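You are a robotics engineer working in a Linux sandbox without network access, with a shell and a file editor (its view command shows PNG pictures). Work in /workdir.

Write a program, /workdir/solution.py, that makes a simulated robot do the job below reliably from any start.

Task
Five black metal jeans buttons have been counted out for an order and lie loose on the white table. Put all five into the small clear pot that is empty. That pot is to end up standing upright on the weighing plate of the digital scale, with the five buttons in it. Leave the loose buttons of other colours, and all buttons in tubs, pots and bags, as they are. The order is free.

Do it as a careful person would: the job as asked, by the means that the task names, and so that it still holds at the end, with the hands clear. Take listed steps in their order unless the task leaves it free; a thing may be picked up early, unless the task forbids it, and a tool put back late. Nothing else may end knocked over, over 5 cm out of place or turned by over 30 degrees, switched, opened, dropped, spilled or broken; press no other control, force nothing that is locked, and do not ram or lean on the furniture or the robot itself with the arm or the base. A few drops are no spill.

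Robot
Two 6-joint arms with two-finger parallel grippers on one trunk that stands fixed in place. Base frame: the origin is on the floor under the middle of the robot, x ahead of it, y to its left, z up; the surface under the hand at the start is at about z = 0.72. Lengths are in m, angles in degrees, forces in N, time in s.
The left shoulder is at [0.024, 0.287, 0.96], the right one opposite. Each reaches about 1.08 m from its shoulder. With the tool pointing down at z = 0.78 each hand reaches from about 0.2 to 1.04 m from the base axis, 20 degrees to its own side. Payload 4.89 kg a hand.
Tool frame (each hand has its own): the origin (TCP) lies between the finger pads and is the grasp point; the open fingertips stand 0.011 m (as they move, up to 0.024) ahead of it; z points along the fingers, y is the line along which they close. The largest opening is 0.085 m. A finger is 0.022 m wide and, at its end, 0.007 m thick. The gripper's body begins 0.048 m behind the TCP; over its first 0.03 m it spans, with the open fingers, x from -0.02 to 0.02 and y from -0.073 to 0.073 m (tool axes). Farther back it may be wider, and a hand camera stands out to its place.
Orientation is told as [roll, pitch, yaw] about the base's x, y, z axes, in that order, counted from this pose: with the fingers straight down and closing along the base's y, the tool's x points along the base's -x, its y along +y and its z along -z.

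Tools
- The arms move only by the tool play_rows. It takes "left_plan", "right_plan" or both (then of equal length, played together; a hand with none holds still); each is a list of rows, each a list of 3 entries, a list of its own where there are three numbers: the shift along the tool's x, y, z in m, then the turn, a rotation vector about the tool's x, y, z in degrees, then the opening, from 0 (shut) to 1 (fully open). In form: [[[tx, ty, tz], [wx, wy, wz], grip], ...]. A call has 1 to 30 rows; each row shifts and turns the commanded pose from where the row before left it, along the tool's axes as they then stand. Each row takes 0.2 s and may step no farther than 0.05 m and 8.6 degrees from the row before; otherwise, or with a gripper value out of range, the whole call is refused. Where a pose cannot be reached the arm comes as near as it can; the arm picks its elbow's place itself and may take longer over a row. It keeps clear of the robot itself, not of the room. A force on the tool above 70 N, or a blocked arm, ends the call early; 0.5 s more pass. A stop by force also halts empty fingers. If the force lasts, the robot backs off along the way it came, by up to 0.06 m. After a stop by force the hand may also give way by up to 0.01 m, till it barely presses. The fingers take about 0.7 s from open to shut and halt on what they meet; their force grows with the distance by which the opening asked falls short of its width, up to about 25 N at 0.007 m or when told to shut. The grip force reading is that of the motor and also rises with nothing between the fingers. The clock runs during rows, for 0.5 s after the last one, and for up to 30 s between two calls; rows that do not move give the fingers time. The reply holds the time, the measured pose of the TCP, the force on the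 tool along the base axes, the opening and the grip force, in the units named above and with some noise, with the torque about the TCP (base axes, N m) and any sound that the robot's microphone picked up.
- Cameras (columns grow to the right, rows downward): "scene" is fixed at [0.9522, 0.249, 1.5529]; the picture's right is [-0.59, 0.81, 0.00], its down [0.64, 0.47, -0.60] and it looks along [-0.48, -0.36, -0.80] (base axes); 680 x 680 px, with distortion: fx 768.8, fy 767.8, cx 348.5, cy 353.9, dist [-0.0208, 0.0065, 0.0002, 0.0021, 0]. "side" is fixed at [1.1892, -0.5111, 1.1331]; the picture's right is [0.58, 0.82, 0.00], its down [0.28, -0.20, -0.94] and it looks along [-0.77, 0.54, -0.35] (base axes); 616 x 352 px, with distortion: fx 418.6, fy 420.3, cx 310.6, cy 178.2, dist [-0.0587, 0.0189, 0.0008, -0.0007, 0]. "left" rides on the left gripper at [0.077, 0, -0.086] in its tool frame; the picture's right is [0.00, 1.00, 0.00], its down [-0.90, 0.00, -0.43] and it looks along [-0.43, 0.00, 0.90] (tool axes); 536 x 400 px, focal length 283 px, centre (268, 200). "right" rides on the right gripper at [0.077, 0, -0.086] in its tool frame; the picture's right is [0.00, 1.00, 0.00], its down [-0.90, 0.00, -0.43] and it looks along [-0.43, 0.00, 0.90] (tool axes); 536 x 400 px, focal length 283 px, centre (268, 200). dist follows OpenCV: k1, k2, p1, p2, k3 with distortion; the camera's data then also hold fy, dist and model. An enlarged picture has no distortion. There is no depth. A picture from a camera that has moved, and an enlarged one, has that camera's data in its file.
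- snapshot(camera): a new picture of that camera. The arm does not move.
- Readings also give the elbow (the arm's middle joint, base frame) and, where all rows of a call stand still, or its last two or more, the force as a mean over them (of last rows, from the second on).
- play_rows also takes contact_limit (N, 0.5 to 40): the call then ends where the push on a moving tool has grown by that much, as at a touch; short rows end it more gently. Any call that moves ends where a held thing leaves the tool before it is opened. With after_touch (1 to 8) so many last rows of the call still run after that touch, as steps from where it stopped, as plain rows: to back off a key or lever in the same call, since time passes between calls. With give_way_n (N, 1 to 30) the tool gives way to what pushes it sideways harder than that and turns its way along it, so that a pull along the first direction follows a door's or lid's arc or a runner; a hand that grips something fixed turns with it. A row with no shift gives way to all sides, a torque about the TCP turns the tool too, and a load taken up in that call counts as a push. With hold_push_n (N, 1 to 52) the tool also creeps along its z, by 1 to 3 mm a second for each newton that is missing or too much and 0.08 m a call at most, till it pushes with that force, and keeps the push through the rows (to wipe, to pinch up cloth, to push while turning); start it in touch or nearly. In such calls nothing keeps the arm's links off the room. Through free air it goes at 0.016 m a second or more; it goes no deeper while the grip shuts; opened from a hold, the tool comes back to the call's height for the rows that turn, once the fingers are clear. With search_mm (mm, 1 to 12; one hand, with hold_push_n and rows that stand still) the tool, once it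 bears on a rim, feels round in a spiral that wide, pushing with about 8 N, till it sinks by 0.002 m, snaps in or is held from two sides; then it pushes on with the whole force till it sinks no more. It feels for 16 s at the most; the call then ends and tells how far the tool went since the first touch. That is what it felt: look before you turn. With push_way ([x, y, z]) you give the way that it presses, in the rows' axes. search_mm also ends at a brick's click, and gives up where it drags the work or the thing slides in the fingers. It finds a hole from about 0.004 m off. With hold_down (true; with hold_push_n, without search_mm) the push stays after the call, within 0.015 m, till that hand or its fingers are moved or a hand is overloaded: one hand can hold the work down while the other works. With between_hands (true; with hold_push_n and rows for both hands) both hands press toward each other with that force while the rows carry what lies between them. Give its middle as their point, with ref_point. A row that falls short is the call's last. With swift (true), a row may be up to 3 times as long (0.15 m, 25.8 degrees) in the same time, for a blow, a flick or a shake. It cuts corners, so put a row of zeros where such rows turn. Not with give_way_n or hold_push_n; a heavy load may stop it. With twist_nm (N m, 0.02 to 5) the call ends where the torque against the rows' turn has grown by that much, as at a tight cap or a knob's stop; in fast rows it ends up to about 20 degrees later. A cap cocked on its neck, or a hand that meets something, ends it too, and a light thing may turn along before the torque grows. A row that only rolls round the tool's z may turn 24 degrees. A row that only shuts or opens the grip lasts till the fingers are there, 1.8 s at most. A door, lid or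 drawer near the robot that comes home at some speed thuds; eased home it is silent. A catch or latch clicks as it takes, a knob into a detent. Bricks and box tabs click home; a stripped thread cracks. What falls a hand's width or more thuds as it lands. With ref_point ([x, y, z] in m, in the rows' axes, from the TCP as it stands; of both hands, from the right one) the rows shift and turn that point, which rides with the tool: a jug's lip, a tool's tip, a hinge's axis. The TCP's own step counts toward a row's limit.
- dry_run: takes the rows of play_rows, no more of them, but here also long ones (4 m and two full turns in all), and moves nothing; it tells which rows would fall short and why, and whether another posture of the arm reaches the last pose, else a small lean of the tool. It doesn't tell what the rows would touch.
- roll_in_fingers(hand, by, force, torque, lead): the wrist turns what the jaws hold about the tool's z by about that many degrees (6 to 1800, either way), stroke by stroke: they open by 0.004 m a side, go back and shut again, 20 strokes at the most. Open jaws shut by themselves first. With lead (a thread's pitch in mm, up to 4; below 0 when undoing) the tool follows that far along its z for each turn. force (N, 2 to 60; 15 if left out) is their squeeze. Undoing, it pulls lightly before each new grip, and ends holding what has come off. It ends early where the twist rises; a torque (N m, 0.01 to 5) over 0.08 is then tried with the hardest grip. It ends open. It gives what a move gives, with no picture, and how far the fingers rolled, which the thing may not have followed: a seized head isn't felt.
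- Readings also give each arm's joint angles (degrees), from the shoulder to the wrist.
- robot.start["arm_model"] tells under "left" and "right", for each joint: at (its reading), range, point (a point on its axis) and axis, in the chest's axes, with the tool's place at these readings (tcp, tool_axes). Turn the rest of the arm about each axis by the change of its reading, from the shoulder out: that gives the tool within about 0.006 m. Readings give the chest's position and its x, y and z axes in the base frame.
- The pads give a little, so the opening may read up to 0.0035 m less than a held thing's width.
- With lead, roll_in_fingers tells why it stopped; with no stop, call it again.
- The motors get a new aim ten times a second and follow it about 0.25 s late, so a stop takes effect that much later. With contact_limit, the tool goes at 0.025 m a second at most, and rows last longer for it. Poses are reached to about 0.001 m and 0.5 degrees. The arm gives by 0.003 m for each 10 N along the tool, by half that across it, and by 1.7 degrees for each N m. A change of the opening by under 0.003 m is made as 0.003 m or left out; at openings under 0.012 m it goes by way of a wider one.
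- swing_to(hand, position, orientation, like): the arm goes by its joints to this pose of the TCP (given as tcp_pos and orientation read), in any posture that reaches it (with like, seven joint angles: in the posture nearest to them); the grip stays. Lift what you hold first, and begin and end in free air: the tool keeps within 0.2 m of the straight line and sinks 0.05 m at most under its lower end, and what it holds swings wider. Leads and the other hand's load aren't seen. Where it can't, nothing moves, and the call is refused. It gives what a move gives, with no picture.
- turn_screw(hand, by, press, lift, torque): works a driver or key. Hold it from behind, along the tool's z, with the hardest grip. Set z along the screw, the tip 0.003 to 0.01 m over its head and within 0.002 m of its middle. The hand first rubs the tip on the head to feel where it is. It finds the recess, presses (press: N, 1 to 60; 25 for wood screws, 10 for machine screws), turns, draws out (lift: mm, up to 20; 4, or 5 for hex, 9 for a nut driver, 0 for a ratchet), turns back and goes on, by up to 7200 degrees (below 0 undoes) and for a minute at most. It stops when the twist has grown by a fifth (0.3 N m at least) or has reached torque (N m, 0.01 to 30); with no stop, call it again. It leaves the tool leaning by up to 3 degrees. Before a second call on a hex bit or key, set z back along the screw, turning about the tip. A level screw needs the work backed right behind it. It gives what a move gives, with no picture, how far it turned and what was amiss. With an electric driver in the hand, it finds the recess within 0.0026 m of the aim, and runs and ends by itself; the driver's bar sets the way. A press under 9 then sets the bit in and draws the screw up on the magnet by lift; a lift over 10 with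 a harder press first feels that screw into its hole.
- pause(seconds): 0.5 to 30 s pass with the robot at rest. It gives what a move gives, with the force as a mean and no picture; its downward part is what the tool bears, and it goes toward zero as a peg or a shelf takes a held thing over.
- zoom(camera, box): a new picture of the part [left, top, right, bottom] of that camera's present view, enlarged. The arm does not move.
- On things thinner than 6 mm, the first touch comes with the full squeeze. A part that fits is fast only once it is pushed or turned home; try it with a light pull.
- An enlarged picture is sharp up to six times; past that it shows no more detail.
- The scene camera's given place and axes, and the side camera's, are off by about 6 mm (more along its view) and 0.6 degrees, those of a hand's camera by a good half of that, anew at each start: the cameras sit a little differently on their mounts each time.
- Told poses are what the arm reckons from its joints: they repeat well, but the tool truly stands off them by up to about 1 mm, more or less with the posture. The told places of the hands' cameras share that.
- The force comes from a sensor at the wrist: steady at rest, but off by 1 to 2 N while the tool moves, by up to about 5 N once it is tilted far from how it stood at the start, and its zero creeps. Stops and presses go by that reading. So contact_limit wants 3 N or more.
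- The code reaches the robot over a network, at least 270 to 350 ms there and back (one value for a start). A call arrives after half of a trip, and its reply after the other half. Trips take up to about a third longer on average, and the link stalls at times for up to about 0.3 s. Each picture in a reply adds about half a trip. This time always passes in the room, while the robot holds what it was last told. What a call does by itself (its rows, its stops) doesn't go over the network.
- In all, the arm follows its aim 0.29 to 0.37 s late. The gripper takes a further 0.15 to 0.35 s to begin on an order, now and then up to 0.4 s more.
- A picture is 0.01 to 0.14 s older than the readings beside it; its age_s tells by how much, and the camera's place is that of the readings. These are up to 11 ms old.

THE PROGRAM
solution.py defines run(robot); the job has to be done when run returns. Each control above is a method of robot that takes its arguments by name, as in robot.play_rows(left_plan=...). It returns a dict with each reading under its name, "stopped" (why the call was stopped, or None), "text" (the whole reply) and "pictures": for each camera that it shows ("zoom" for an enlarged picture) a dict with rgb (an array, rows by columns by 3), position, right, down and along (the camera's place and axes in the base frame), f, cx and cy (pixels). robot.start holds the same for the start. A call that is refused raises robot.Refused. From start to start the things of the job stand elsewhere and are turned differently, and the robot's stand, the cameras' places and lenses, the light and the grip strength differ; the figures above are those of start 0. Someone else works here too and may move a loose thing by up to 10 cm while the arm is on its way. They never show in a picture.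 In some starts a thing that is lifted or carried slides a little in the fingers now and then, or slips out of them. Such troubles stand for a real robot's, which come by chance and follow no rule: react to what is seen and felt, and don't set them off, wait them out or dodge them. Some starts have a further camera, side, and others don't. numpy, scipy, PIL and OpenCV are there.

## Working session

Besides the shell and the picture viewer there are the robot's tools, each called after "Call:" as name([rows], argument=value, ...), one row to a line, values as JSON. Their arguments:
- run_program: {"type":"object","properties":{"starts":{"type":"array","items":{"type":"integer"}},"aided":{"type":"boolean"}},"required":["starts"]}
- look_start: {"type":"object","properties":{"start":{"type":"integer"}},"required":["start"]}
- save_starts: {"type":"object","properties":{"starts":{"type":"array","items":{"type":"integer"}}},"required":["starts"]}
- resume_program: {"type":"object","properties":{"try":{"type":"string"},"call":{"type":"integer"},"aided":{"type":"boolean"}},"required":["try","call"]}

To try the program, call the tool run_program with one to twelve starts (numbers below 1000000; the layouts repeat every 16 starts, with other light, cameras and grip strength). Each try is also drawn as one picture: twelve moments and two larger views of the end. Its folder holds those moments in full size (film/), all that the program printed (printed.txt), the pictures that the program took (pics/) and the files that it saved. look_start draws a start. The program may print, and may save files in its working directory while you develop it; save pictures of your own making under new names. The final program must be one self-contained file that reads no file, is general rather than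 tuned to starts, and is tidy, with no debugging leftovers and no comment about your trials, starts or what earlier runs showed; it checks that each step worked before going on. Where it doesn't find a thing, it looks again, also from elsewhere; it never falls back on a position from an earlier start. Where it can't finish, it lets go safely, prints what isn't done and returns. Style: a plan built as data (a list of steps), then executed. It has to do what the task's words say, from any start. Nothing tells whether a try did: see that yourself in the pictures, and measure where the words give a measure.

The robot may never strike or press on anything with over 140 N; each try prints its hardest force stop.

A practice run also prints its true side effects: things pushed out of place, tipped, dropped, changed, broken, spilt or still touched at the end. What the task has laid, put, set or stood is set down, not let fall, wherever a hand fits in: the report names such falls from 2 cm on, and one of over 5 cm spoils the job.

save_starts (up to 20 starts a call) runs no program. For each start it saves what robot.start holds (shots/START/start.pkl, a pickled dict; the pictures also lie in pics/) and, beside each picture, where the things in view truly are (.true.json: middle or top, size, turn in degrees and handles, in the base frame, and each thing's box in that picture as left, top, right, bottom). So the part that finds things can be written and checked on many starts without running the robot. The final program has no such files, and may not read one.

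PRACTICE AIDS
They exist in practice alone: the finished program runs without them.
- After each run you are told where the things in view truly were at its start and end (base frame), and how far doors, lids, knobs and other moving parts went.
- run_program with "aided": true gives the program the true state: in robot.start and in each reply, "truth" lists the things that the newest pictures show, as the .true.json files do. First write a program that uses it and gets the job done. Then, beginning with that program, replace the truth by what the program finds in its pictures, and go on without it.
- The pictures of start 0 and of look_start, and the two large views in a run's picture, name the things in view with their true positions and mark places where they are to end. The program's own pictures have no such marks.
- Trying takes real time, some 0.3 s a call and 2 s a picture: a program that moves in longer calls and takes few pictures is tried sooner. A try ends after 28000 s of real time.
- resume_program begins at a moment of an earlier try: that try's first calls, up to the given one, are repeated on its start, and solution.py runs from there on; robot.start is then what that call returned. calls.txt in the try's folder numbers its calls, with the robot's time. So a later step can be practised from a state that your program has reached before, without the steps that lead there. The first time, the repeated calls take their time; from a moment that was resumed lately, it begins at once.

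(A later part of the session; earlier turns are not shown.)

```bash
cd /workdir; wc -l solution.py; cat solution.py | sed -n 1,520p
```

```text
835 solution.py
"""Put the five black jeans buttons into the empty clear pot and stand the pot on the scale.

One hand does the job, guided by its own camera. It takes each button by the stem, sets it down
on the pot's floor, and then carries the pot by pinching one wall. Lengths are in m, angles in
degrees; a "height" is counted from the table top.
"""
from collections import Counter, namedtuple
from functools import cached_property, partial
from itertools import combinations, cycle

import cv2
import numpy as np
from scipy import fft, ndimage
from scipy.optimize import least_squares, minimize
from scipy.spatial.transform import Rotation

# The things
TABLE_Z = 0.72
WORK_MIDDLE = np.array([0.60, -0.02])
BUTTONS = 5
BUTTON_RADIUS = 0.0085
BUTTON_EDGE = 0.0025        # height of a lying button's outline
STEM_GRIP = 0.0042          # fingertips this high pass over the disc and meet the stem
POT_HEIGHT = 0.045
POT_FLOOR = 0.003
POT_TAPER = 8.0
SCALE_HEIGHT = 0.018
SCALE_HALF = np.array([0.110, 0.085])
PLATE_MIDDLE = np.array([-0.018, 0.0])      # in the scale's frame, whose x points to the display
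TARE_KEY = np.array([0.087, 0.055])

# The robot
FINGERTIP = 0.0245          # from the TCP to the tips of nearly shut fingers
FULLY_OPEN = 0.085
CAMERA_BACK = 0.077         # the hand camera's place, from the fingertips
CAMERA_UP = 0.110
REACH = 0.915               # from the arm's first axis, with the fingers straight down
WRIST_RANGE = 135           # yaw to either side of the direction in which the arm points
FINGERS_DOWN = Rotation.from_matrix(np.diag([-1.0, 1.0, -1.0]))

# The way of working
BUTTON_OPENING = 0.024
RIM_CLEARANCE = 0.004       # under a carried button
POT_LIFT = 0.044
TOUCH_FORCE = 4.0
PLATE_TOLERANCE = 0.015
HINT_SCORE = 0.15           # an outline match that is worth a closer look
SURE_SCORE = 0.28           # one that is believed


class Setback(Exception):
    """A step did not work out; the plan decides what to do next."""


# ---------------------------------------------------------------- geometry

def unit(degrees):
    return np.array([np.cos(np.radians(degrees)), np.sin(np.radians(degrees))])


def bearing(vector):
    return np.degrees(np.arctan2(vector[1], vector[0]))


def nearest_angle(angle, to, period=360):
    return (angle - to + period / 2) % period - period / 2 + to


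def turned(xy, degrees):
    return np.asarray(xy) @ np.array([unit(degrees), unit(degrees + 90)])


def at(xy, height):
    xy = np.asarray(xy, float)
    return np.concatenate([xy, np.full(xy.shape[:-1] + (1,), height)], -1)


def distance(a, b):
    return np.linalg.norm(np.subtract(a, b), axis=-1)


class Pose(namedtuple("Pose", "x y height yaw tilt_x tilt_y", defaults=(0.0, 0.0))):
    """Where a thing's foot is, or the point between the fingertips, and how it is turned."""

    @property
    def xy(self):
        return np.array(self[:2])

    @property
    def rotation(self):
        tilt, yaw = Rotation.from_rotvec([[*self[4:], 0], [0, 0, self.yaw]], degrees=True)
        return tilt * yaw

    def to_table(self, points):
        return self.rotation.apply(points) + self[:3]

    def to_own(self, xy):
        return turned(xy - self.xy, -self.yaw)


class Patch:
    """A level square cut into cells; axis 0 runs along x and axis 1 along y."""

    def __init__(self, middle, half, cell=0.001):
        self.cell = cell
        self.size = 2 * round(half / cell)
        self.corner = np.asarray(middle) - self.size / 2 * cell
        self.xy = self.place(np.stack(np.indices((self.size, self.size)), -1))

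    def place(self, index):
        return self.corner + np.asarray(index) * self.cell


class Shape:
    """The level outlines of a thing, as points in its own frame with the normal at each."""

    def __init__(self, symmetry, *outlines):
        table = np.vstack(outlines)
        self.symmetry = symmetry
        self.points, self.normals = table[:, :3], table[:, 3]
        self.neighbours = self.points + 0.001 * at(unit(self.normals + 90).T, 0)
        self.sides = ((self.normals + 45) // 90 % 4).astype(int)


def rounded_box(height, half, radius, spacing, middle=(0, 0)):
    """Rows of x, y, height and the normal's direction along a rounded rectangle."""
    half = np.broadcast_to(half, 2)
    rows = []
    for side, (out, along) in enumerate([half, half[::-1]] * 2):
        straight = [([out, y], 0) for y in np.arange(radius - along, along - radius, spacing)]
        bend = [([out, along] + radius * (unit(angle) - 1), angle)
                for angle in np.arange(0, 90, np.degrees(spacing / radius))]
        rows += [[*(turned(xy, 90 * side) + middle), height, normal + 90 * side]
                 for xy, normal in straight + bend]
    return np.array(rows)


POT_RIM = rounded_box(0.044, 0.0465, 0.017, 0.002)
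POT = Shape(90, POT_RIM,
            rounded_box(0.044, 0.044, 0.0145, 0.002),                       # inside of the rim
            rounded_box(0.002, 0.038, 0.013, 0.004),                        # bottom
            rounded_box(0.002, 0.032, 0.009, 0.002))                        # foot ring
SCALE = Shape(360, rounded_box(SCALE_HEIGHT, SCALE_HALF, 0.018, 0.003),
              rounded_box(SCALE_HEIGHT, (0.012, 0.03), 0.001, 0.0015, (0.087, 0)),      # display
              rounded_box(SCALE_HEIGHT, 0.009, 0.009, 0.001, TARE_KEY))


# ---------------------------------------------------------------- seeing

def blurred(image, sigma):
    return cv2.GaussianBlur(image, (0, 0), sigma)


def disc(radius):
    return cv2.getStructuringElement(cv2.MORPH_ELLIPSE, (2 * radius + 1,) * 2)


class View:
    """A picture of a hand camera. `mount` is how far that camera sits off its given place."""

    def __init__(self, picture, mount):
        self.rgb = np.asarray(picture["rgb"], np.float32)
        self.focal = picture["f"]
        self.middle = np.array([picture["cx"], picture["cy"]]) - 0.5
        self.given_position = np.subtract(picture["position"], [0, 0, TABLE_Z])
        self.given_axes = np.array([picture[axis] for axis in ("right", "down", "along")])
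        self.remount(mount)

    def remount(self, mount):
        self.position = self.given_position + mount[:3] @ self.given_axes
        self.axes = Rotation.from_rotvec(mount[3:], degrees=True).as_matrix().T @ self.given_axes

    def pixels(self, points):
        local = (points - self.position) @ self.axes.T
        return self.middle + self.focal * local[..., :2] / np.maximum(local[..., 2:], 1e-3)

    def on_level(self, pixels, height):
        rays = at((pixels - self.middle) / self.focal, 1) @ self.axes
        return self.position[:2] + rays[..., :2] * (height - self.position[2]) / rays[..., 2:]

    @cached_property
    def unhidden(self):
        """1 where the room shows, 0 on the black fingers that come in from the lower edge."""
        value = blurred(self.rgb.max(2), 1)
        dark = np.uint8(value < 0.5 * np.percentile(value, 80))
        dark[: int(0.53 * len(dark))] = 0
        dark = cv2.morphologyEx(dark, cv2.MORPH_OPEN, disc(2))
        labels = cv2.connectedComponents(dark)[1]
        return 1 - cv2.dilate(np.float32(np.isin(labels, labels[-1]) & dark), disc(4))

    @cached_property
    def edges(self):
        """Each pixel's edge normal as a complex doubled angle; any edge above the grain counts."""
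        red, green, blue = np.moveaxis(self.rgb, 2, 0)
        fine = max(1.1, 0.0007 * self.focal / self.position[2])
        tensor = np.zeros_like(self.rgb)
        for channel, sigma in ((red + green + blue, fine), (2 * green - red - blue, 2.5 * fine)):
            detail = blurred(channel, sigma) - blurred(channel, 3 * sigma)
            du, dv = cv2.Scharr(detail, -1, 1, 0), cv2.Scharr(detail, -1, 0, 1)
            power = du * du + dv * dv
            grain = max(np.median(power[self.unhidden > 0]), 50 / fine ** 2)
            tensor += np.dstack([du * du - dv * dv, 2 * du * dv, power]) / grain
        real, imaginary, power = np.moveaxis(blurred(tensor, fine), 2, 0)
        return (real + 1j * imaginary) * self.unhidden / (np.maximum(power, blurred(power, fine)) + 1)

    def flat_colours(self, patch, height):
        """The picture laid onto a level, with the table's white as 1, and which cells it shows."""
        where = np.float32(self.pixels(at(patch.xy, height)))
        rgb = cv2.remap(self.rgb, where, None, cv2.INTER_LINEAR, borderMode=cv2.BORDER_REPLICATE)
        white = np.percentile(self.rgb[self.unhidden > 0][::7], 75, axis=0)
        return np.float32(rgb / white), cv2.remap(self.unhidden, where, None, cv2.INTER_NEAREST) > 0

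    def flat_edges(self, patch, height):
        """The edges laid onto a level, and which cells the picture shows."""
        where = np.float32(self.pixels(at(patch.xy, height)))
        doubled = sample(self.edges, where)
        normal = np.sqrt(doubled)
        along_x, along_y = (step[..., 0] * normal.real + step[..., 1] * normal.imag
                            for step in np.gradient(where, axis=(0, 1)))
        flat = (along_x + 1j * along_y) ** 2
        return flat * abs(doubled) / (abs(flat) + 1e-9), sample(self.unhidden, where)


def sample(image, pixels):
    return ndimage.map_coordinates(image, [pixels[..., 1], pixels[..., 0]], order=1)


def outline_support(views, shape, pose):
    """For each point of the shape: how well the edges agree with it, and whether it is in sight."""
    points, neighbours = pose.to_table(shape.points), pose.to_table(shape.neighbours)
    agreement = seen = 0
    for view in views:
        pixels = view.pixels(points)
        tangent = (view.pixels(neighbours) - pixels) @ [1, 1j]
        agreement -= (sample(view.edges, pixels) * np.exp(-2j * np.angle(tangent))).real
        seen += sample(view.unhidden, pixels)
    return agreement / np.maximum(seen, 1), np.minimum(seen, 1)


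def outline_score(views, shape, pose):
    """The agreement of the two worst sides in sight, so that a mere corner of something fails."""
    agreement, seen = (np.bincount(shape.sides, part) for part in outline_support(views, shape, pose))
    in_sight = seen > 0.3 * np.bincount(shape.sides)
    return np.sort(agreement[in_sight] / seen[in_sight])[:2].mean() if in_sight.sum() > 2 else 0.0


def fit_outline(views, shape, guess, level=True):
    """The best pose near a guess, after its score; unless `level`, height and tilt are free too."""
    steps = np.diag([0.002, 0.002, 0.005, 1.5, 5, 5])[[0, 1, 3] if level else slice(None)]

    def misfit(change):
        return -outline_support(views, shape, Pose(*(change @ steps + guess)))[0].mean()

    simplex = np.eye(len(steps) + 1, len(steps), -1)
    fit = minimize(misfit, simplex[0], method="Nelder-Mead",
                   options={"initial_simplex": simplex, "xatol": 0.08, "fatol": 0.005})
    pose = Pose(*(fit.x @ steps + guess))
    return outline_score(views, shape, pose), pose


def search_outline(views, shape, patch, height, count):
    """The `count` best places in a patch for a shape that stands at a height, best first."""
    size = fft.next_fast_len(patch.size + int(abs(shape.points).max() / patch.cell))
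    spectra = {}
    for level in set(shape.points[:, 2]):
        edges, seen = map(sum, zip(*(view.flat_edges(patch, height + level) for view in views)))
        spectra[level] = fft.fft2(edges / np.maximum(seen, 1), (size, size))

    def response(yaw):
        total = 0
        for level, spectrum in spectra.items():
            chosen = shape.points[:, 2] == level
            cells = np.round(turned(shape.points[chosen, :2], yaw) / patch.cell).astype(int)
            stamp = np.zeros((size, size), np.complex64)
            np.add.at(stamp, tuple(cells.T), np.exp(2j * np.radians(shape.normals[chosen] + yaw)))
            total += spectrum * fft.fft2(stamp).conj()
        return np.float32(fft.ifft2(total).real[: patch.size, : patch.size])

    yaws = np.arange(0, shape.symmetry, 3)
    responses = np.dstack([response(yaw) for yaw in yaws])
    best = responses.max(2)
    peaks = zip(*np.nonzero(best == ndimage.maximum_filter(best, round(0.04 / patch.cell))))
    fits = [fit_outline(views, shape, Pose(*patch.place(peak), height, yaws[responses[peak].argmax()]))
            for peak in sorted(peaks, key=lambda peak: -best[peak])[:count]]
    return sorted(fits, reverse=True)


def dark_spots(colours):
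    """The millimetre cells of small things that are much darker than what they lie on."""
    value = colours.max(2)
    ground = cv2.morphologyEx(blurred(value, 1), cv2.MORPH_CLOSE, np.ones((41, 41), np.uint8))
    dark = value < 0.55 * np.minimum(ground, 1.1)
    gaps = ndimage.label(~dark)[0]
    return dark | (np.bincount(gaps.ravel())[gaps] < 60)


def is_black(colours):
    darker_half = colours[colours.max(1) <= np.median(colours.max(1))].mean(0)
    return darker_half.max() < 0.25 and np.ptp(darker_half) < 0.045


def sharp_edges(colours):
    slopes = np.gradient(np.log(blurred(colours, 1) + 0.1), axis=(0, 1))
    return np.hypot(*slopes).max(2) > 0.045


def loose_buttons(view, patch):
    """The pixels of black round things of a button's size that lie apart from any heap."""
    colours, seen = view.flat_colours(patch, BUTTON_EDGE)
    dark, busy = dark_spots(colours), sharp_edges(colours)
    core = np.maximum(ndimage.distance_transform_edt(dark) - 5, 0)
    labels = ndimage.label(core, np.ones((3, 3)))[0]
    found = []
    for label, box in enumerate(ndimage.find_objects(labels), 1):
        near = tuple(slice(max(part.start - 26, 0), part.stop + 26) for part in box)
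        depth = core[near] * (labels[near] == label)
        middle = np.average(patch.xy[near].reshape(-1, 2), axis=0, weights=depth.ravel() ** 2)
        away = distance(patch.xy[near], middle)
        round_enough = 0.8 < depth.max() < 5.5 and away[depth > 0].max() < 0.007
        if (round_enough and seen[near][away < 0.01].all() and is_black(colours[near][away < 0.007])
                and busy[near][(away > 0.013) & (away < 0.026)].mean() < 0.45):
            found.append(view.pixels(at(middle, BUTTON_EDGE)))
    return np.reshape(found, (-1, 2))


Contents = namedtuple("Contents", "count cells foreign")


def pot_contents(view, pot):
    """How many black buttons lie in a pot, the cells they cover, and whether it holds other things."""
    floor = pot.to_table([0, 0, POT_FLOOR + BUTTON_EDGE])
    patch = Patch(floor[:2], 0.07)
    colours, seen = view.flat_colours(patch, floor[2])
    from_middle = abs(pot.to_own(patch.xy)).max(2)
    dark = dark_spots(colours) & seen & (from_middle < 0.040)
    labels, blobs = ndimage.label(cv2.morphologyEx(np.uint8(dark), cv2.MORPH_OPEN, disc(2)))
    count, black = 0, np.zeros_like(dark)
    for blob in (labels == label for label in range(1, blobs + 1)):
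        if is_black(colours[blob]):
            count += int(blob.sum() * patch.cell ** 2 / (np.pi * BUTTON_RADIUS ** 2) + 0.55)
            black |= blob
    other = (dark | (np.ptp(colours, axis=2) > 0.15)) & seen & (from_middle < 0.03)
    return Contents(count, patch.xy[black], count == 0 and other.sum() > 200)


def clutter_around(view, xy):
    """Points of whatever lies near a button, the button itself left out."""
    patch = Patch(xy, 0.05)
    colours, seen = view.flat_colours(patch, BUTTON_EDGE)
    clutter = sharp_edges(colours) & seen & (distance(patch.xy, xy) > 0.014)
    return patch.xy[cv2.morphologyEx(np.uint8(clutter), cv2.MORPH_OPEN, np.ones((2, 2))) > 0]


def camera_mount(views):
    """The camera's offset that makes the views agree on where the buttons lie, or None."""
    spread = np.array([0.0035, 0.0035, 0.006, 0.35, 0.35, 0.35])
    patch = Patch(WORK_MIDDLE, 0.36)
    sightings = [(view, loose_buttons(view, patch)) for view in views]

    def places(mount):
        for view in views:
            view.remount(mount)
        return [view.on_level(pixels, BUTTON_EDGE) for view, pixels in sightings]

    def misfit(mount, pairs):
        xy = places(mount)
        return np.concatenate([mount / spread] + [(xy[a][i] - xy[b][j]) / 0.0006 for a, i, b, j in pairs])

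    mount = np.zeros(6)
    for tolerance in (0.018, 0.004):
        xy = places(mount)
        pairs = [(a, i, b, j) for a, b in combinations(range(len(views)), 2)
                 for i, j in np.argwhere(distance(xy[a][:, None], xy[b]) < tolerance)]
        if len(pairs) < 5:
            return None
        mount = least_squares(misfit, mount, x_scale=spread, loss="soft_l1", f_scale=2, args=(pairs,)).x
    places(mount)
    return mount


# ---------------------------------------------------------------- moving

class Hand:
    """Moves the point between one hand's fingertips and keeps track of where it is aimed."""

    def __init__(self, robot, side):
        self.robot, self.side, self.reply = robot, side, robot.start
        first_axis = np.array(robot.start["arm_model"][side]["point"][0])
        self.base = (first_axis @ robot.start["chest axes"] + robot.start["chest position"])[:2]
        self.mount = np.zeros(6)
        self.opening = min(self.width, FULLY_OPEN)
        self.aim = self._measured(0)

    @property
    def width(self):
        return self.reply[f"{self.side}_grip_width"]

    @property
    def holding(self):
        return self.opening == 0 and self.width > 0.002

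    def _measured(self, near_yaw):
        rotation = Rotation.from_euler("xyz", self.reply[f"{self.side}_orientation"], degrees=True)
        up = rotation.apply([0, 0, 1])
        tilt = np.degrees(np.arccos(min(up[2], 1))) * unit(bearing(up) + 90)
        yaw = bearing((Rotation.from_rotvec([*-tilt, 0], degrees=True) * rotation).apply([1, 0, 0]))
        tip = self.reply[f"{self.side}_tcp_pos"] - FINGERTIP * up - [0, 0, TABLE_Z]
        return Pose(*tip, nearest_angle(yaw, near_yaw), *tilt)

    def _rows(self, start, goal, step):
        """Rows for a straight way, each with the pose that it leads to."""
        change = np.subtract(goal, start)
        count = int(max(np.linalg.norm(change[:3]) / step, np.linalg.norm(change[3:]) / 8.2)) + 1
        poses = [Pose(*pose) for pose in np.linspace(start, goal, count + 1)]
        rows = []
        for before, after in zip(poses, poses[1:]):
            to_tool = (before.rotation * FINGERS_DOWN).inv()
            shift = to_tool.apply(after.to_table([0, 0, FINGERTIP]) - before.to_table([0, 0, FINGERTIP]))
            turn = (to_tool * after.rotation * FINGERS_DOWN).as_rotvec(degrees=True)
            rows.append(([shift.tolist(), turn.tolist(), self.opening / FULLY_OPEN], after))
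        return rows

    def _play(self, rows, **options):
        """Plays rows and tells whether they were stopped. The aim follows what the arm reports."""
        for first in range(0, len(rows), 30):
            plan, poses = zip(*rows[first:first + 30])
            self.reply = self.robot.play_rows(**{f"{self.side}_plan": list(plan)}, **options)
            stopped = bool(self.reply["stopped"])
            error = np.subtract(self._measured((self.aim.yaw + poses[-1].yaw) / 2), poses[-1])
            is_noise = abs(error) < [0.0015, 0.0015, 0 if stopped else 0.0015, 0.8, 0.8, 0.8]
            self.aim = Pose(*(np.where(is_noise, 0.4, 1) * error + poses[-1]))
            if stopped:
                return True
        return False

    def move(self, goal, step=0.045):
        held = self.holding
        stopped = self._play(self._rows(self.aim, goal, step))
        if held and not self.holding:
            raise Setback("what the hand held has slipped out")
        if stopped or distance(self.aim[:3], goal[:3]) > 0.006 or abs(self.aim.yaw - goal.yaw) > 3:
            raise Setback(f"the hand did not get there ({self.reply['stopped'] or 'out of reach'})")

    def rise(self, height, step=0.03):
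        if self.aim.height < height - 0.002:
            self.move(self.aim._replace(height=height), step)

    def lower(self, goal, beyond):
        """Goes down to a goal, and slowly so far past it, till it touches; tells whether it did."""
        end = goal._replace(height=goal.height - beyond)
        for _ in range(3):
            began = self.aim.height
            slow = goal._replace(height=min(goal.height + 0.004, began))
            rows = self._rows(self.aim, slow, 0.005) + self._rows(slow, end, 0.002)
            if not self._play(rows, contact_limit=TOUCH_FORCE):
                return False
            if self.aim.height < goal.height + 0.002 or self.aim.height > began - 0.002:
                break
            if self.opening == 0 and not self.holding:
                break
        return True

    def grip(self, opening):
        self.opening = opening
        self._play(self._rows(self.aim, self.aim, 1))

    def reachable(self, xy):
        """The place nearest to xy that the fingers can point straight down on."""
        return self.base + (xy - self.base) * min(1, REACH / distance(xy, self.base))

    def can_turn_to(self, xy, yaw):
        return abs(yaw - bearing(xy - self.base)) <= WRIST_RANGE

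    def picture(self):
        return View(self.robot.snapshot(camera=self.side)["pictures"][self.side], self.mount)


# ---------------------------------------------------------------- the job

# Where to look from for an overview: the target's offset, the camera's height and the hand's yaw.
OVERVIEWS = [((0.0, 0.0), 0.44, -25), ((0.06, 0.0), 0.44, 85), ((0.0, 0.0), 0.31, 60),
             ((-0.17, 0.0), 0.44, 15), ((0.0, 0.18), 0.44, 70), ((0.22, 0.0), 0.40, 100),
             ((0.05, -0.2), 0.44, 80), ((0.0, 0.0), 0.33, 0)]


def clearance(points, xy, yaw, half):
    """The least distance of some points from a box around the fingers; below 0 if one is inside."""
    outside = abs(turned(points - xy, -yaw)) - half
    gaps = np.linalg.norm(np.maximum(outside, 0), axis=1) + np.minimum(outside.max(1), 0)
    return gaps.min(initial=0.012)


class Job:
    """What is known about the table, and the actions that the plan is made of."""

    def __init__(self, robot):
        self.hand, self.idle_hand = Hand(robot, "right"), Hand(robot, "left")
        self.viewpoints = cycle(OVERVIEWS)
        self.overview = []
        self.calibrated = False
        self.scale = self.pot = None
        self.contents = Contents(0, np.empty((0, 2)), False)
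        self.loose = []
        self.failed_grips = []

    # What holds

    def rest_pose(self, hand):
        return Pose(*(hand.base + [0.42, 0]), 0.28, 0)

    def at_rest(self, hand):
        return distance(hand.aim[:3], self.rest_pose(hand)[:3]) < 0.02 and not hand.holding

    def button_in_pot(self, number):
        return self.contents.count >= number

    def button_taken(self, number):
        return self.button_in_pot(number) or self.hand.holding

    def button_found(self, number):
```

```bash
cd /workdir; sed -n '520,$p' solution.py
```

```text
    def button_found(self, number):
        return self.button_taken(number) or bool(self.loose)

    def pot_on_plate(self):
        if not (self.pot and self.scale):
            return False
        off_middle = distance(self.pot[:3], self.scale.to_table(at(PLATE_MIDDLE, SCALE_HEIGHT)))
        return off_middle < PLATE_TOLERANCE and np.hypot(self.pot.tilt_x, self.pot.tilt_y) < 5

    def ground_at(self, xy):
        return SCALE_HEIGHT if self.scale and all(abs(self.scale.to_own(xy)) < SCALE_HALF) else 0.0

    def rim_height(self):
        return self.pot.to_table(POT.points)[:, 2].max() + 0.001 if self.pot else SCALE_HEIGHT + POT_HEIGHT

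    # Looking

    def travel(self, goal, opening):
        """Takes the hand up out of the clutter, then to a pose; empty fingers open on the way."""
        self.hand.rise(self.rim_height() + 0.01)
        if not self.hand.holding:
            self.hand.opening = opening
        self.hand.move(goal)

    def look(self, xy, height, yaw, slant=12, opening=FULLY_OPEN):
        """A view from a camera so high up, which sees xy so many degrees off the vertical."""
        tip = self.hand.reachable(xy + unit(yaw) * (CAMERA_BACK - height * np.tan(np.radians(slant))))
        self.travel(Pose(*tip, height - CAMERA_UP, yaw), opening)
        return self.hand.picture()

    def overviews(self):
        """Yields the last few overviews: first those at hand, then with new ones from elsewhere."""
        if self.overview:
            yield self.overview[-3:]
        for _ in OVERVIEWS:
            offset, height, yaw = next(self.viewpoints)
            self.overview.append(self.look(WORK_MIDDLE + offset, height, yaw))
            yield self.overview[-3:]

    def forget_overview(self):
        self.overview, self.viewpoints = [], cycle(OVERVIEWS)

    def calibrate(self):
        for views in self.overviews():
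            if len(views) == 3 and (mount := camera_mount(self.overview)) is not None:
                self.hand.mount, self.calibrated = mount, True
                return
        raise Setback("too few buttons are in sight")

    def inspect_scale(self, xy):
        self.scale = None
        view = self.look(xy, 0.33, bearing(xy - self.hand.base) + 50)
        score, pose = search_outline([view], SCALE, Patch(xy, 0.25, 0.003), 0, 2)[0]
        if score > SURE_SCORE:
            self.scale = pose
        return self.scale

    def find_scale(self):
        for views in self.overviews():
            for score, hint in search_outline(views, SCALE, Patch(WORK_MIDDLE, 0.48, 0.003), 0, 2):
                if score > HINT_SCORE and self.inspect_scale(hint.xy):
                    return
        raise Setback("the scale is not in sight")

    def inspect_pot(self, xy, yaw, expected):
        """Looks into the pot near xy; from more sides if it is unclear or a button seems missing."""
        self.pot, views = None, []
        for height, slant, aside in ((0.22, 10, 0), (0.25, 3, 0.05), (0.25, 18, -0.05)):
            ground = self.ground_at(xy)
            views.append(self.look(xy + aside * unit(yaw + 90), ground + height, yaw, slant, BUTTON_OPENING))
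            score, pose = search_outline(views, POT, Patch(xy, 0.12, 0.002), ground, 2)[0]
            leaning_score, leaning = fit_outline(views, POT, pose, level=False)
            leans = leaning_score > score + 0.12
            if leans:
                score, pose = leaning_score, leaning
            contents = max((pot_contents(view, pose) for view in views), key=lambda seen: seen.count)
            if score > SURE_SCORE and not contents.foreign:
                self.pot, self.contents, xy = pose, contents, pose.xy
                if contents.count == expected and not leans:
                    break
        return self.pot

    def find_pot(self):
        for views in self.overviews():
            hints = [hint for ground in (0, SCALE_HEIGHT)
                     for hint in search_outline(views, POT, Patch(WORK_MIDDLE, 0.4, 0.002), ground, 5)]
            for score, hint in sorted(hints, reverse=True):
                if score > HINT_SCORE and not any(pot_contents(view, hint).foreign for view in views):
                    yaw = nearest_angle(hint.yaw, bearing(hint.xy - self.hand.base), 90)
                    if self.inspect_pot(hint.xy, yaw, self.contents.count):
                        return
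                    break
        raise Setback("the pot is not in sight")

    def confirm_pot(self):
        """Makes sure, from where the hand hovers, that the pot still stands where it was seen."""
        views = [self.hand.picture()]
        score, pose = fit_outline(views, POT, self.pot)
        rival = search_outline(views, POT, Patch(self.pot.xy, 0.12, 0.002), self.pot.height, 1)[0][0]
        if score < max(HINT_SCORE, 0.7 * rival) or distance(pose.xy, self.pot.xy) > 0.004:
            if not self.inspect_pot(self.pot.xy, self.hand.aim.yaw, self.contents.count):
                raise Setback("the pot is gone from where it was seen")
            raise Setback("the pot needed another look")

    def is_loose(self, xy):
        in_pot = self.pot and abs(self.pot.to_own(xy)).max() < 0.04
        is_key = self.scale and distance(self.scale.to_own(xy), TARE_KEY) < 0.03
        return not in_pot and not is_key and distance(xy, self.hand.base) < REACH

    def buttons_in(self, view, patch):
        return [xy for xy in view.on_level(loose_buttons(view, patch), BUTTON_EDGE) if self.is_loose(xy)]

    def find_buttons(self):
        patch = Patch(WORK_MIDDLE, 0.42)
        for views in self.overviews():
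            for view in views:
                self.loose += [xy for xy in self.buttons_in(view, patch)
                               if all(distance(xy, known) > 0.012 for known in self.loose)]
            if self.loose:
                return
        raise Setback("no loose black button is in sight")

    # Buttons

    def filling_yaw(self):
        return nearest_angle(self.pot.yaw, bearing(self.pot.xy - self.hand.base), 90)

    def button_yaw(self, view, xy):
        """The yaw that leaves the fingers most room around a button, with little turning."""
        clutter, rim = clutter_around(view, xy), self.pot.to_table(POT_RIM[:, :3])[:, :2]
        failed = [pose.yaw for pose in self.failed_grips if distance(pose.xy, xy) < 0.01]

        def merit(yaw):
            room = min(clearance(clutter, xy, yaw, (0.012, 0.021)), clearance(rim, xy, yaw, (0.018, 0.04)))
            tried = sum(abs(nearest_angle(old - yaw, 0, 180)) < 30 for old in failed)
            return room - 0.01 * tried - 2e-5 * abs(yaw - self.hand.aim.yaw)

        yaws = self.hand.aim.yaw + np.arange(-180, 180, 5)
        return max((yaw for yaw in yaws if self.hand.can_turn_to(xy, yaw)), key=merit)

    def nearest_button(self, view, xy, within):
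        found = [seen for seen in self.buttons_in(view, Patch(xy, within + 0.04)) if distance(seen, xy) < within]
        if not found:
            raise Setback("the button is not where it was seen")
        return min(found, key=partial(distance, xy))

    def hover_over_button(self, expected):
        """Brings the open fingers over a button and tells their pose on the ground around it."""
        above = self.look(expected, 0.23, self.filling_yaw(), 4, BUTTON_OPENING)
        first = self.nearest_button(above, expected, 0.11)
        self.loose = [xy for xy in self.loose if distance(xy, first) > 0.012]
        yaw = self.button_yaw(above, first)
        self.travel(Pose(*first, self.rim_height() + 0.012, yaw), BUTTON_OPENING)
        close = self.hand.picture()
        second = self.nearest_button(close, first, 0.025)

        # The two lines of sight meet at the button, also if it has come to lie on something.
        grounds = np.arange(0, 0.04, 0.0005)
        lines = [np.array([view.on_level(view.pixels(at(xy, BUTTON_EDGE)), ground + BUTTON_EDGE)
                           for ground in grounds]) for view, xy in ((above, first), (close, second))]
        gaps = distance(*lines)
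        if gaps.min() > 0.0025:
            self.loose.append(second)
            raise Setback("the button has moved")
        lowest = np.argmax(gaps < gaps.min() + 0.0007)
        return Pose(*(lines[0][lowest] + lines[1][lowest]) / 2, grounds[lowest], yaw)

    def take_button(self):
        self.forget_overview()
        self.loose.sort(key=partial(distance, self.pot.xy))
        ground = self.hover_over_button(self.loose.pop(0))
        self.hand.lower(ground, ground.height + 0.004)
        felt = self.hand.aim.height
        if felt < ground.height + 0.006:
            stem = max(min(felt, ground.height + 0.001) + STEM_GRIP, felt + 0.0007)
            self.hand.move(ground._replace(height=stem))
            self.hand.grip(0)
        if not self.hand.holding or self.hand.width > 0.02:
            self.hand.grip(BUTTON_OPENING)
            self.failed_grips.append(ground)
            self.pot, self.loose = None, []
            raise Setback("the fingers did not get hold of the button")
        self.hand.rise(self.carrying_height(), 0.02)

    def carrying_height(self):
        return self.rim_height() + RIM_CLEARANCE + STEM_GRIP

    def free_spot(self, yaw):
        """A place on the pot's floor with room for a button and the fingers, outermost first."""
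        offsets = np.array([(u, v) for u in np.linspace(-0.022, 0.022, 23) for v in (-0.011, 0, 0.011)])
        spots = self.pot.xy + turned(offsets, yaw)
        room = distance(spots[:, None], self.contents.cells).min(1, initial=BUTTON_RADIUS + 0.003)
        return spots[np.argmax(room + 0.05 * abs(offsets).sum(1))]

    def put_button(self):
        self.forget_overview()
        yaw, before = self.filling_yaw(), self.contents.count
        spot = Pose(*self.free_spot(yaw), self.pot.height + POT_FLOOR + STEM_GRIP, yaw)
        self.hand.rise(self.carrying_height(), 0.02)
        self.hand.move(spot._replace(height=self.carrying_height()), 0.03)
        self.confirm_pot()
        self.hand.lower(spot, 0.003)
        if self.hand.aim.height < spot.height + 0.016:
            self.hand.grip(max(self.hand.width + 0.005, 0.014))
        self.inspect_pot(self.pot.xy, yaw, before + (not self.hand.holding))
        if self.contents.count <= before:
            raise Setback("the button is not in the pot")

    def find_button(self):
        """Looks for loose buttons; one that went astray may also have landed in the pot."""
        if not self.overview:
            before = self.contents.count
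            if not self.inspect_pot(self.pot.xy, self.filling_yaw(), before) or self.contents.count > before:
                return
        self.find_buttons()

    # The pot

    def pinch_pose(self, pot, outward):
        """The fingertips half-way down the wall that faces `outward`, leaning as that wall does."""
        tip = pot.to_table(at(0.0418 * unit(outward - pot.yaw), 0.023))
        return Pose(*tip, outward - 90, *(POT_TAPER * unit(outward + 90) + pot[4:]))

    def facing_arm(self, thing):
        """The direction of the side of a square thing that faces the arm most nearly."""
        return nearest_angle(thing.yaw, bearing(thing.xy - self.hand.base) + 175, 90)

    def take_pot(self):
        pinch = self.pinch_pose(self.pot, self.facing_arm(self.pot))
        rise = self.rim_height() + 0.012 - pinch.height
        self.travel(Pose(*pinch.to_table([0, 0, rise]), *pinch[3:]), 0.028)
        self.confirm_pot()
        if not self.hand.lower(pinch, 0):
            self.hand.grip(0)
        if not self.hand.holding or self.hand.width > 0.009:
            self.hand.grip(0.028)
            self.pot = None
            raise Setback("the fingers did not get hold of the pot's wall")

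    def stand_pot_on_scale(self):
        self.forget_overview()
        self.let_go()
        if not self.inspect_scale(self.scale.xy):
            raise Setback("the scale is not where it was seen")
        self.take_pot()
        plate = Pose(*self.scale.to_table(at(PLATE_MIDDLE, SCALE_HEIGHT)), self.scale.yaw)
        goal = self.pinch_pose(plate, self.facing_arm(plate))
        carrying = goal._replace(height=goal.height - SCALE_HEIGHT + POT_LIFT)
        self.pot = None
        self.hand.rise(carrying.height, 0.012)
        self.hand.move(carrying, 0.022)
        self.hand.lower(goal, 0.014)
        self.hand.grip(0.024)
        self.hand.move(Pose(*self.hand.aim.to_table([0, 0, 0.05]), *goal[3:]), 0.015)
        self.inspect_pot(plate.xy, goal.yaw, self.contents.count)
        self.inspect_scale(self.scale.xy)

    # Ending

    def let_go(self):
        """Sets down whatever the hand still holds."""
        if self.hand.holding:
            self.hand.lower(self.hand.aim._replace(height=STEM_GRIP), 0.003)
            self.hand.grip(self.hand.width + 0.008)

    def park_idle_hand(self):
        self.idle_hand.move(self.rest_pose(self.idle_hand))

    def withdraw(self):
        self.let_go()
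        self.hand.rise(0.2)
        self.travel(self.rest_pose(self.hand), FULLY_OPEN)


# ---------------------------------------------------------------- the plan

Step = namedtuple("Step", "name act done needs tries")


def build_plan(job):
    park = Step("move the idle hand aside", job.park_idle_hand, partial(job.at_rest, job.idle_hand), [], 2)
    camera = Step("calibrate the hand camera", job.calibrate, lambda: job.calibrated, [park], 2)
    scale = Step("find the scale", job.find_scale, lambda: job.scale, [camera], 4)
    pot = Step("find the pot", job.find_pot, lambda: job.pot, [camera], 12)
    plan, previous = [park, camera, scale, pot], pot
    for number in range(1, BUTTONS + 1):
        for name, act, done in ((f"find button {number}", job.find_button, job.button_found),
                                (f"pick up button {number}", job.take_button, job.button_taken),
                                (f"put button {number} into the pot", job.put_button, job.button_in_pot)):
            previous = Step(name, act, partial(done, number), [pot, previous], 8)
            plan.append(previous)
    return plan + [
        Step("stand the pot on the weighing plate", job.stand_pot_on_scale, job.pot_on_plate, [scale, pot], 7),
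        Step("take the hand clear", job.withdraw, partial(job.at_rest, job.hand), [], 3)]


def execute(plan, setbacks):
    """Always works on the first step that is not done yet, or no longer, and can be tried."""
    tries = Counter()

    def is_due(step):
        return not step.done() and tries[step.name] < step.tries and all(need.done() for need in step.needs)

    while step := next(filter(is_due, plan), None):
        tries[step.name] += 1
        try:
            step.act()
            print(f"{step.name}: {'done' if step.done() else 'not yet'}")
        except setbacks as setback:
            print(f"{step.name}: {setback}")
    return [step.name for step in plan if not step.done()]


def run(robot):
    left_undone = execute(build_plan(Job(robot)), (Setback, robot.Refused))
    print("Not done: " + "; ".join(left_undone) if left_undone else "The job is done.")
```

View /workdir/start0/pics/000_scene.png

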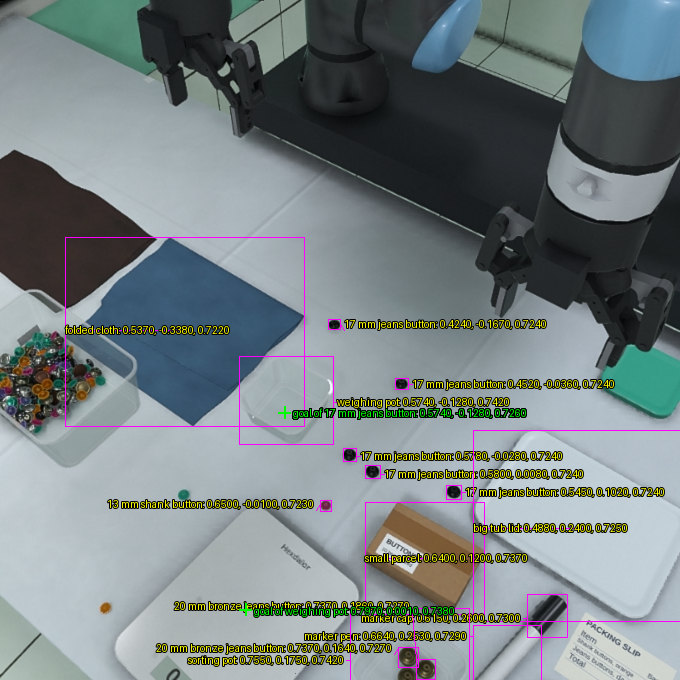

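```bash
cd /workdir; cat dev/t5.py; cat dev/tile.py; ls dev runs
```

```text
import pickle,sys,time,json
sys.path.insert(0,'dev')
from core import *
np.set_printoptions(precision=4,suppress=True,linewidth=170)
for s in (1,6,7,10):
    log=pickle.load(open(f'runs/004_start{s}/log.pkl','rb')); D=dict(log)
    views=[View(D[n]['pictures']['right'],np.zeros(6)) for n in('s1','s2','s3')]
    t=time.time(); m=camera_mount(views); tc=np.load(f'dev/cal{s}.npy'); tc[3:]=np.degrees(tc[3:])
    print('==',s,m,tc,time.time()-t); t=time.time()
    for sc,p in search_outline(views,SCALE,Patch(WORK_MIDDLE,.48,.003),0,2): print(' scale',round(sc,2),np.array(p))
    print(time.time()-t); t=time.time()
    for sc,p in search_outline(views,POT,Patch(WORK_MIDDLE,.4,.002),0,5): print(' pot',round(sc,2),np.array(p),[(c.count,c.foreign) for c in (pot_contents(v,p) for v in views)])
    print(time.time()-t)
    for n,r in log:
        if 'right' not in r['pictures']: continue
        v=View(r['pictures']['right'],m); T=r['truth']
        if n=='hover':
            xy=np.array(r['pose']['right_tcp_pos'][:2]); B=np.array([t['centre'][:2] for t in T if t['name']=='17 mm jeans button'])
            f=v.on_level(loose_buttons(v,Patch(xy,.06)),BUTTON_EDGE); b=B[distance(B,xy).argmin()]
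            print('  hover',(f[distance(f,b).argmin()]-b)*1000 if len(f) else None)
        if n in('carry','pothover','end'):
            P=[t for t in T if t['name']=='weighing pot'][0]; p=Pose(*P['centre'][:2],P['foot_top_z'][0]-.72,P['yaw']); t=time.time()
            a=fit_outline([v],POT,p); b=search_outline([v],POT,Patch(p.xy,.12,.002),p.height,2); c=fit_outline([v],POT,a[1],False)
            print(' ',n,round(a[0],2),np.subtract(a[1],p)[[0,1,3]],[round(x[0],2) for x in b],round(c[0],2),np.subtract(c[1],p),pot_contents(v,p).count,round(time.time()-t,2))
import sys,cv2,numpy as np,os
def tile(ims,cols,labels=None):
    h=max(i.shape[0] for i in ims); w=max(i.shape[1] for i in ims)
    rows=-(-len(ims)//cols); c=np.zeros((rows*h,cols*w,3),np.uint8)
    for k,i in enumerate(ims):
        if i.ndim==2: i=np.dstack([i]*3)
        y,x=k//cols*h,k%cols*w; c[y:y+i.shape[0],x:x+i.shape[1]]=i
        if labels: cv2.putText(c,str(labels[k]),(x+4,y+16),0,.55,(0,0,255),2)
    return c
if __name__=='__main__':
    out,cols=sys.argv[1],int(sys.argv[2]); fs=sys.argv[3:]
    cv2.imwrite(out,tile([cv2.imread(f) for f in fs],cols,[os.path.basename(f)[:-4] for f in fs]))
dev:
aided1.py
cal0.npy
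cal1.npy
cal10.npy
cal6.npy
cal7.npy
core.py
mont.py
see.py
t1.py
t2.py
t3.py
t4.py
t5.py
tile.py
v.py
vis.py

runs:
002_start0
003_start0
004_start1
004_start10
004_start6
004_start7
```

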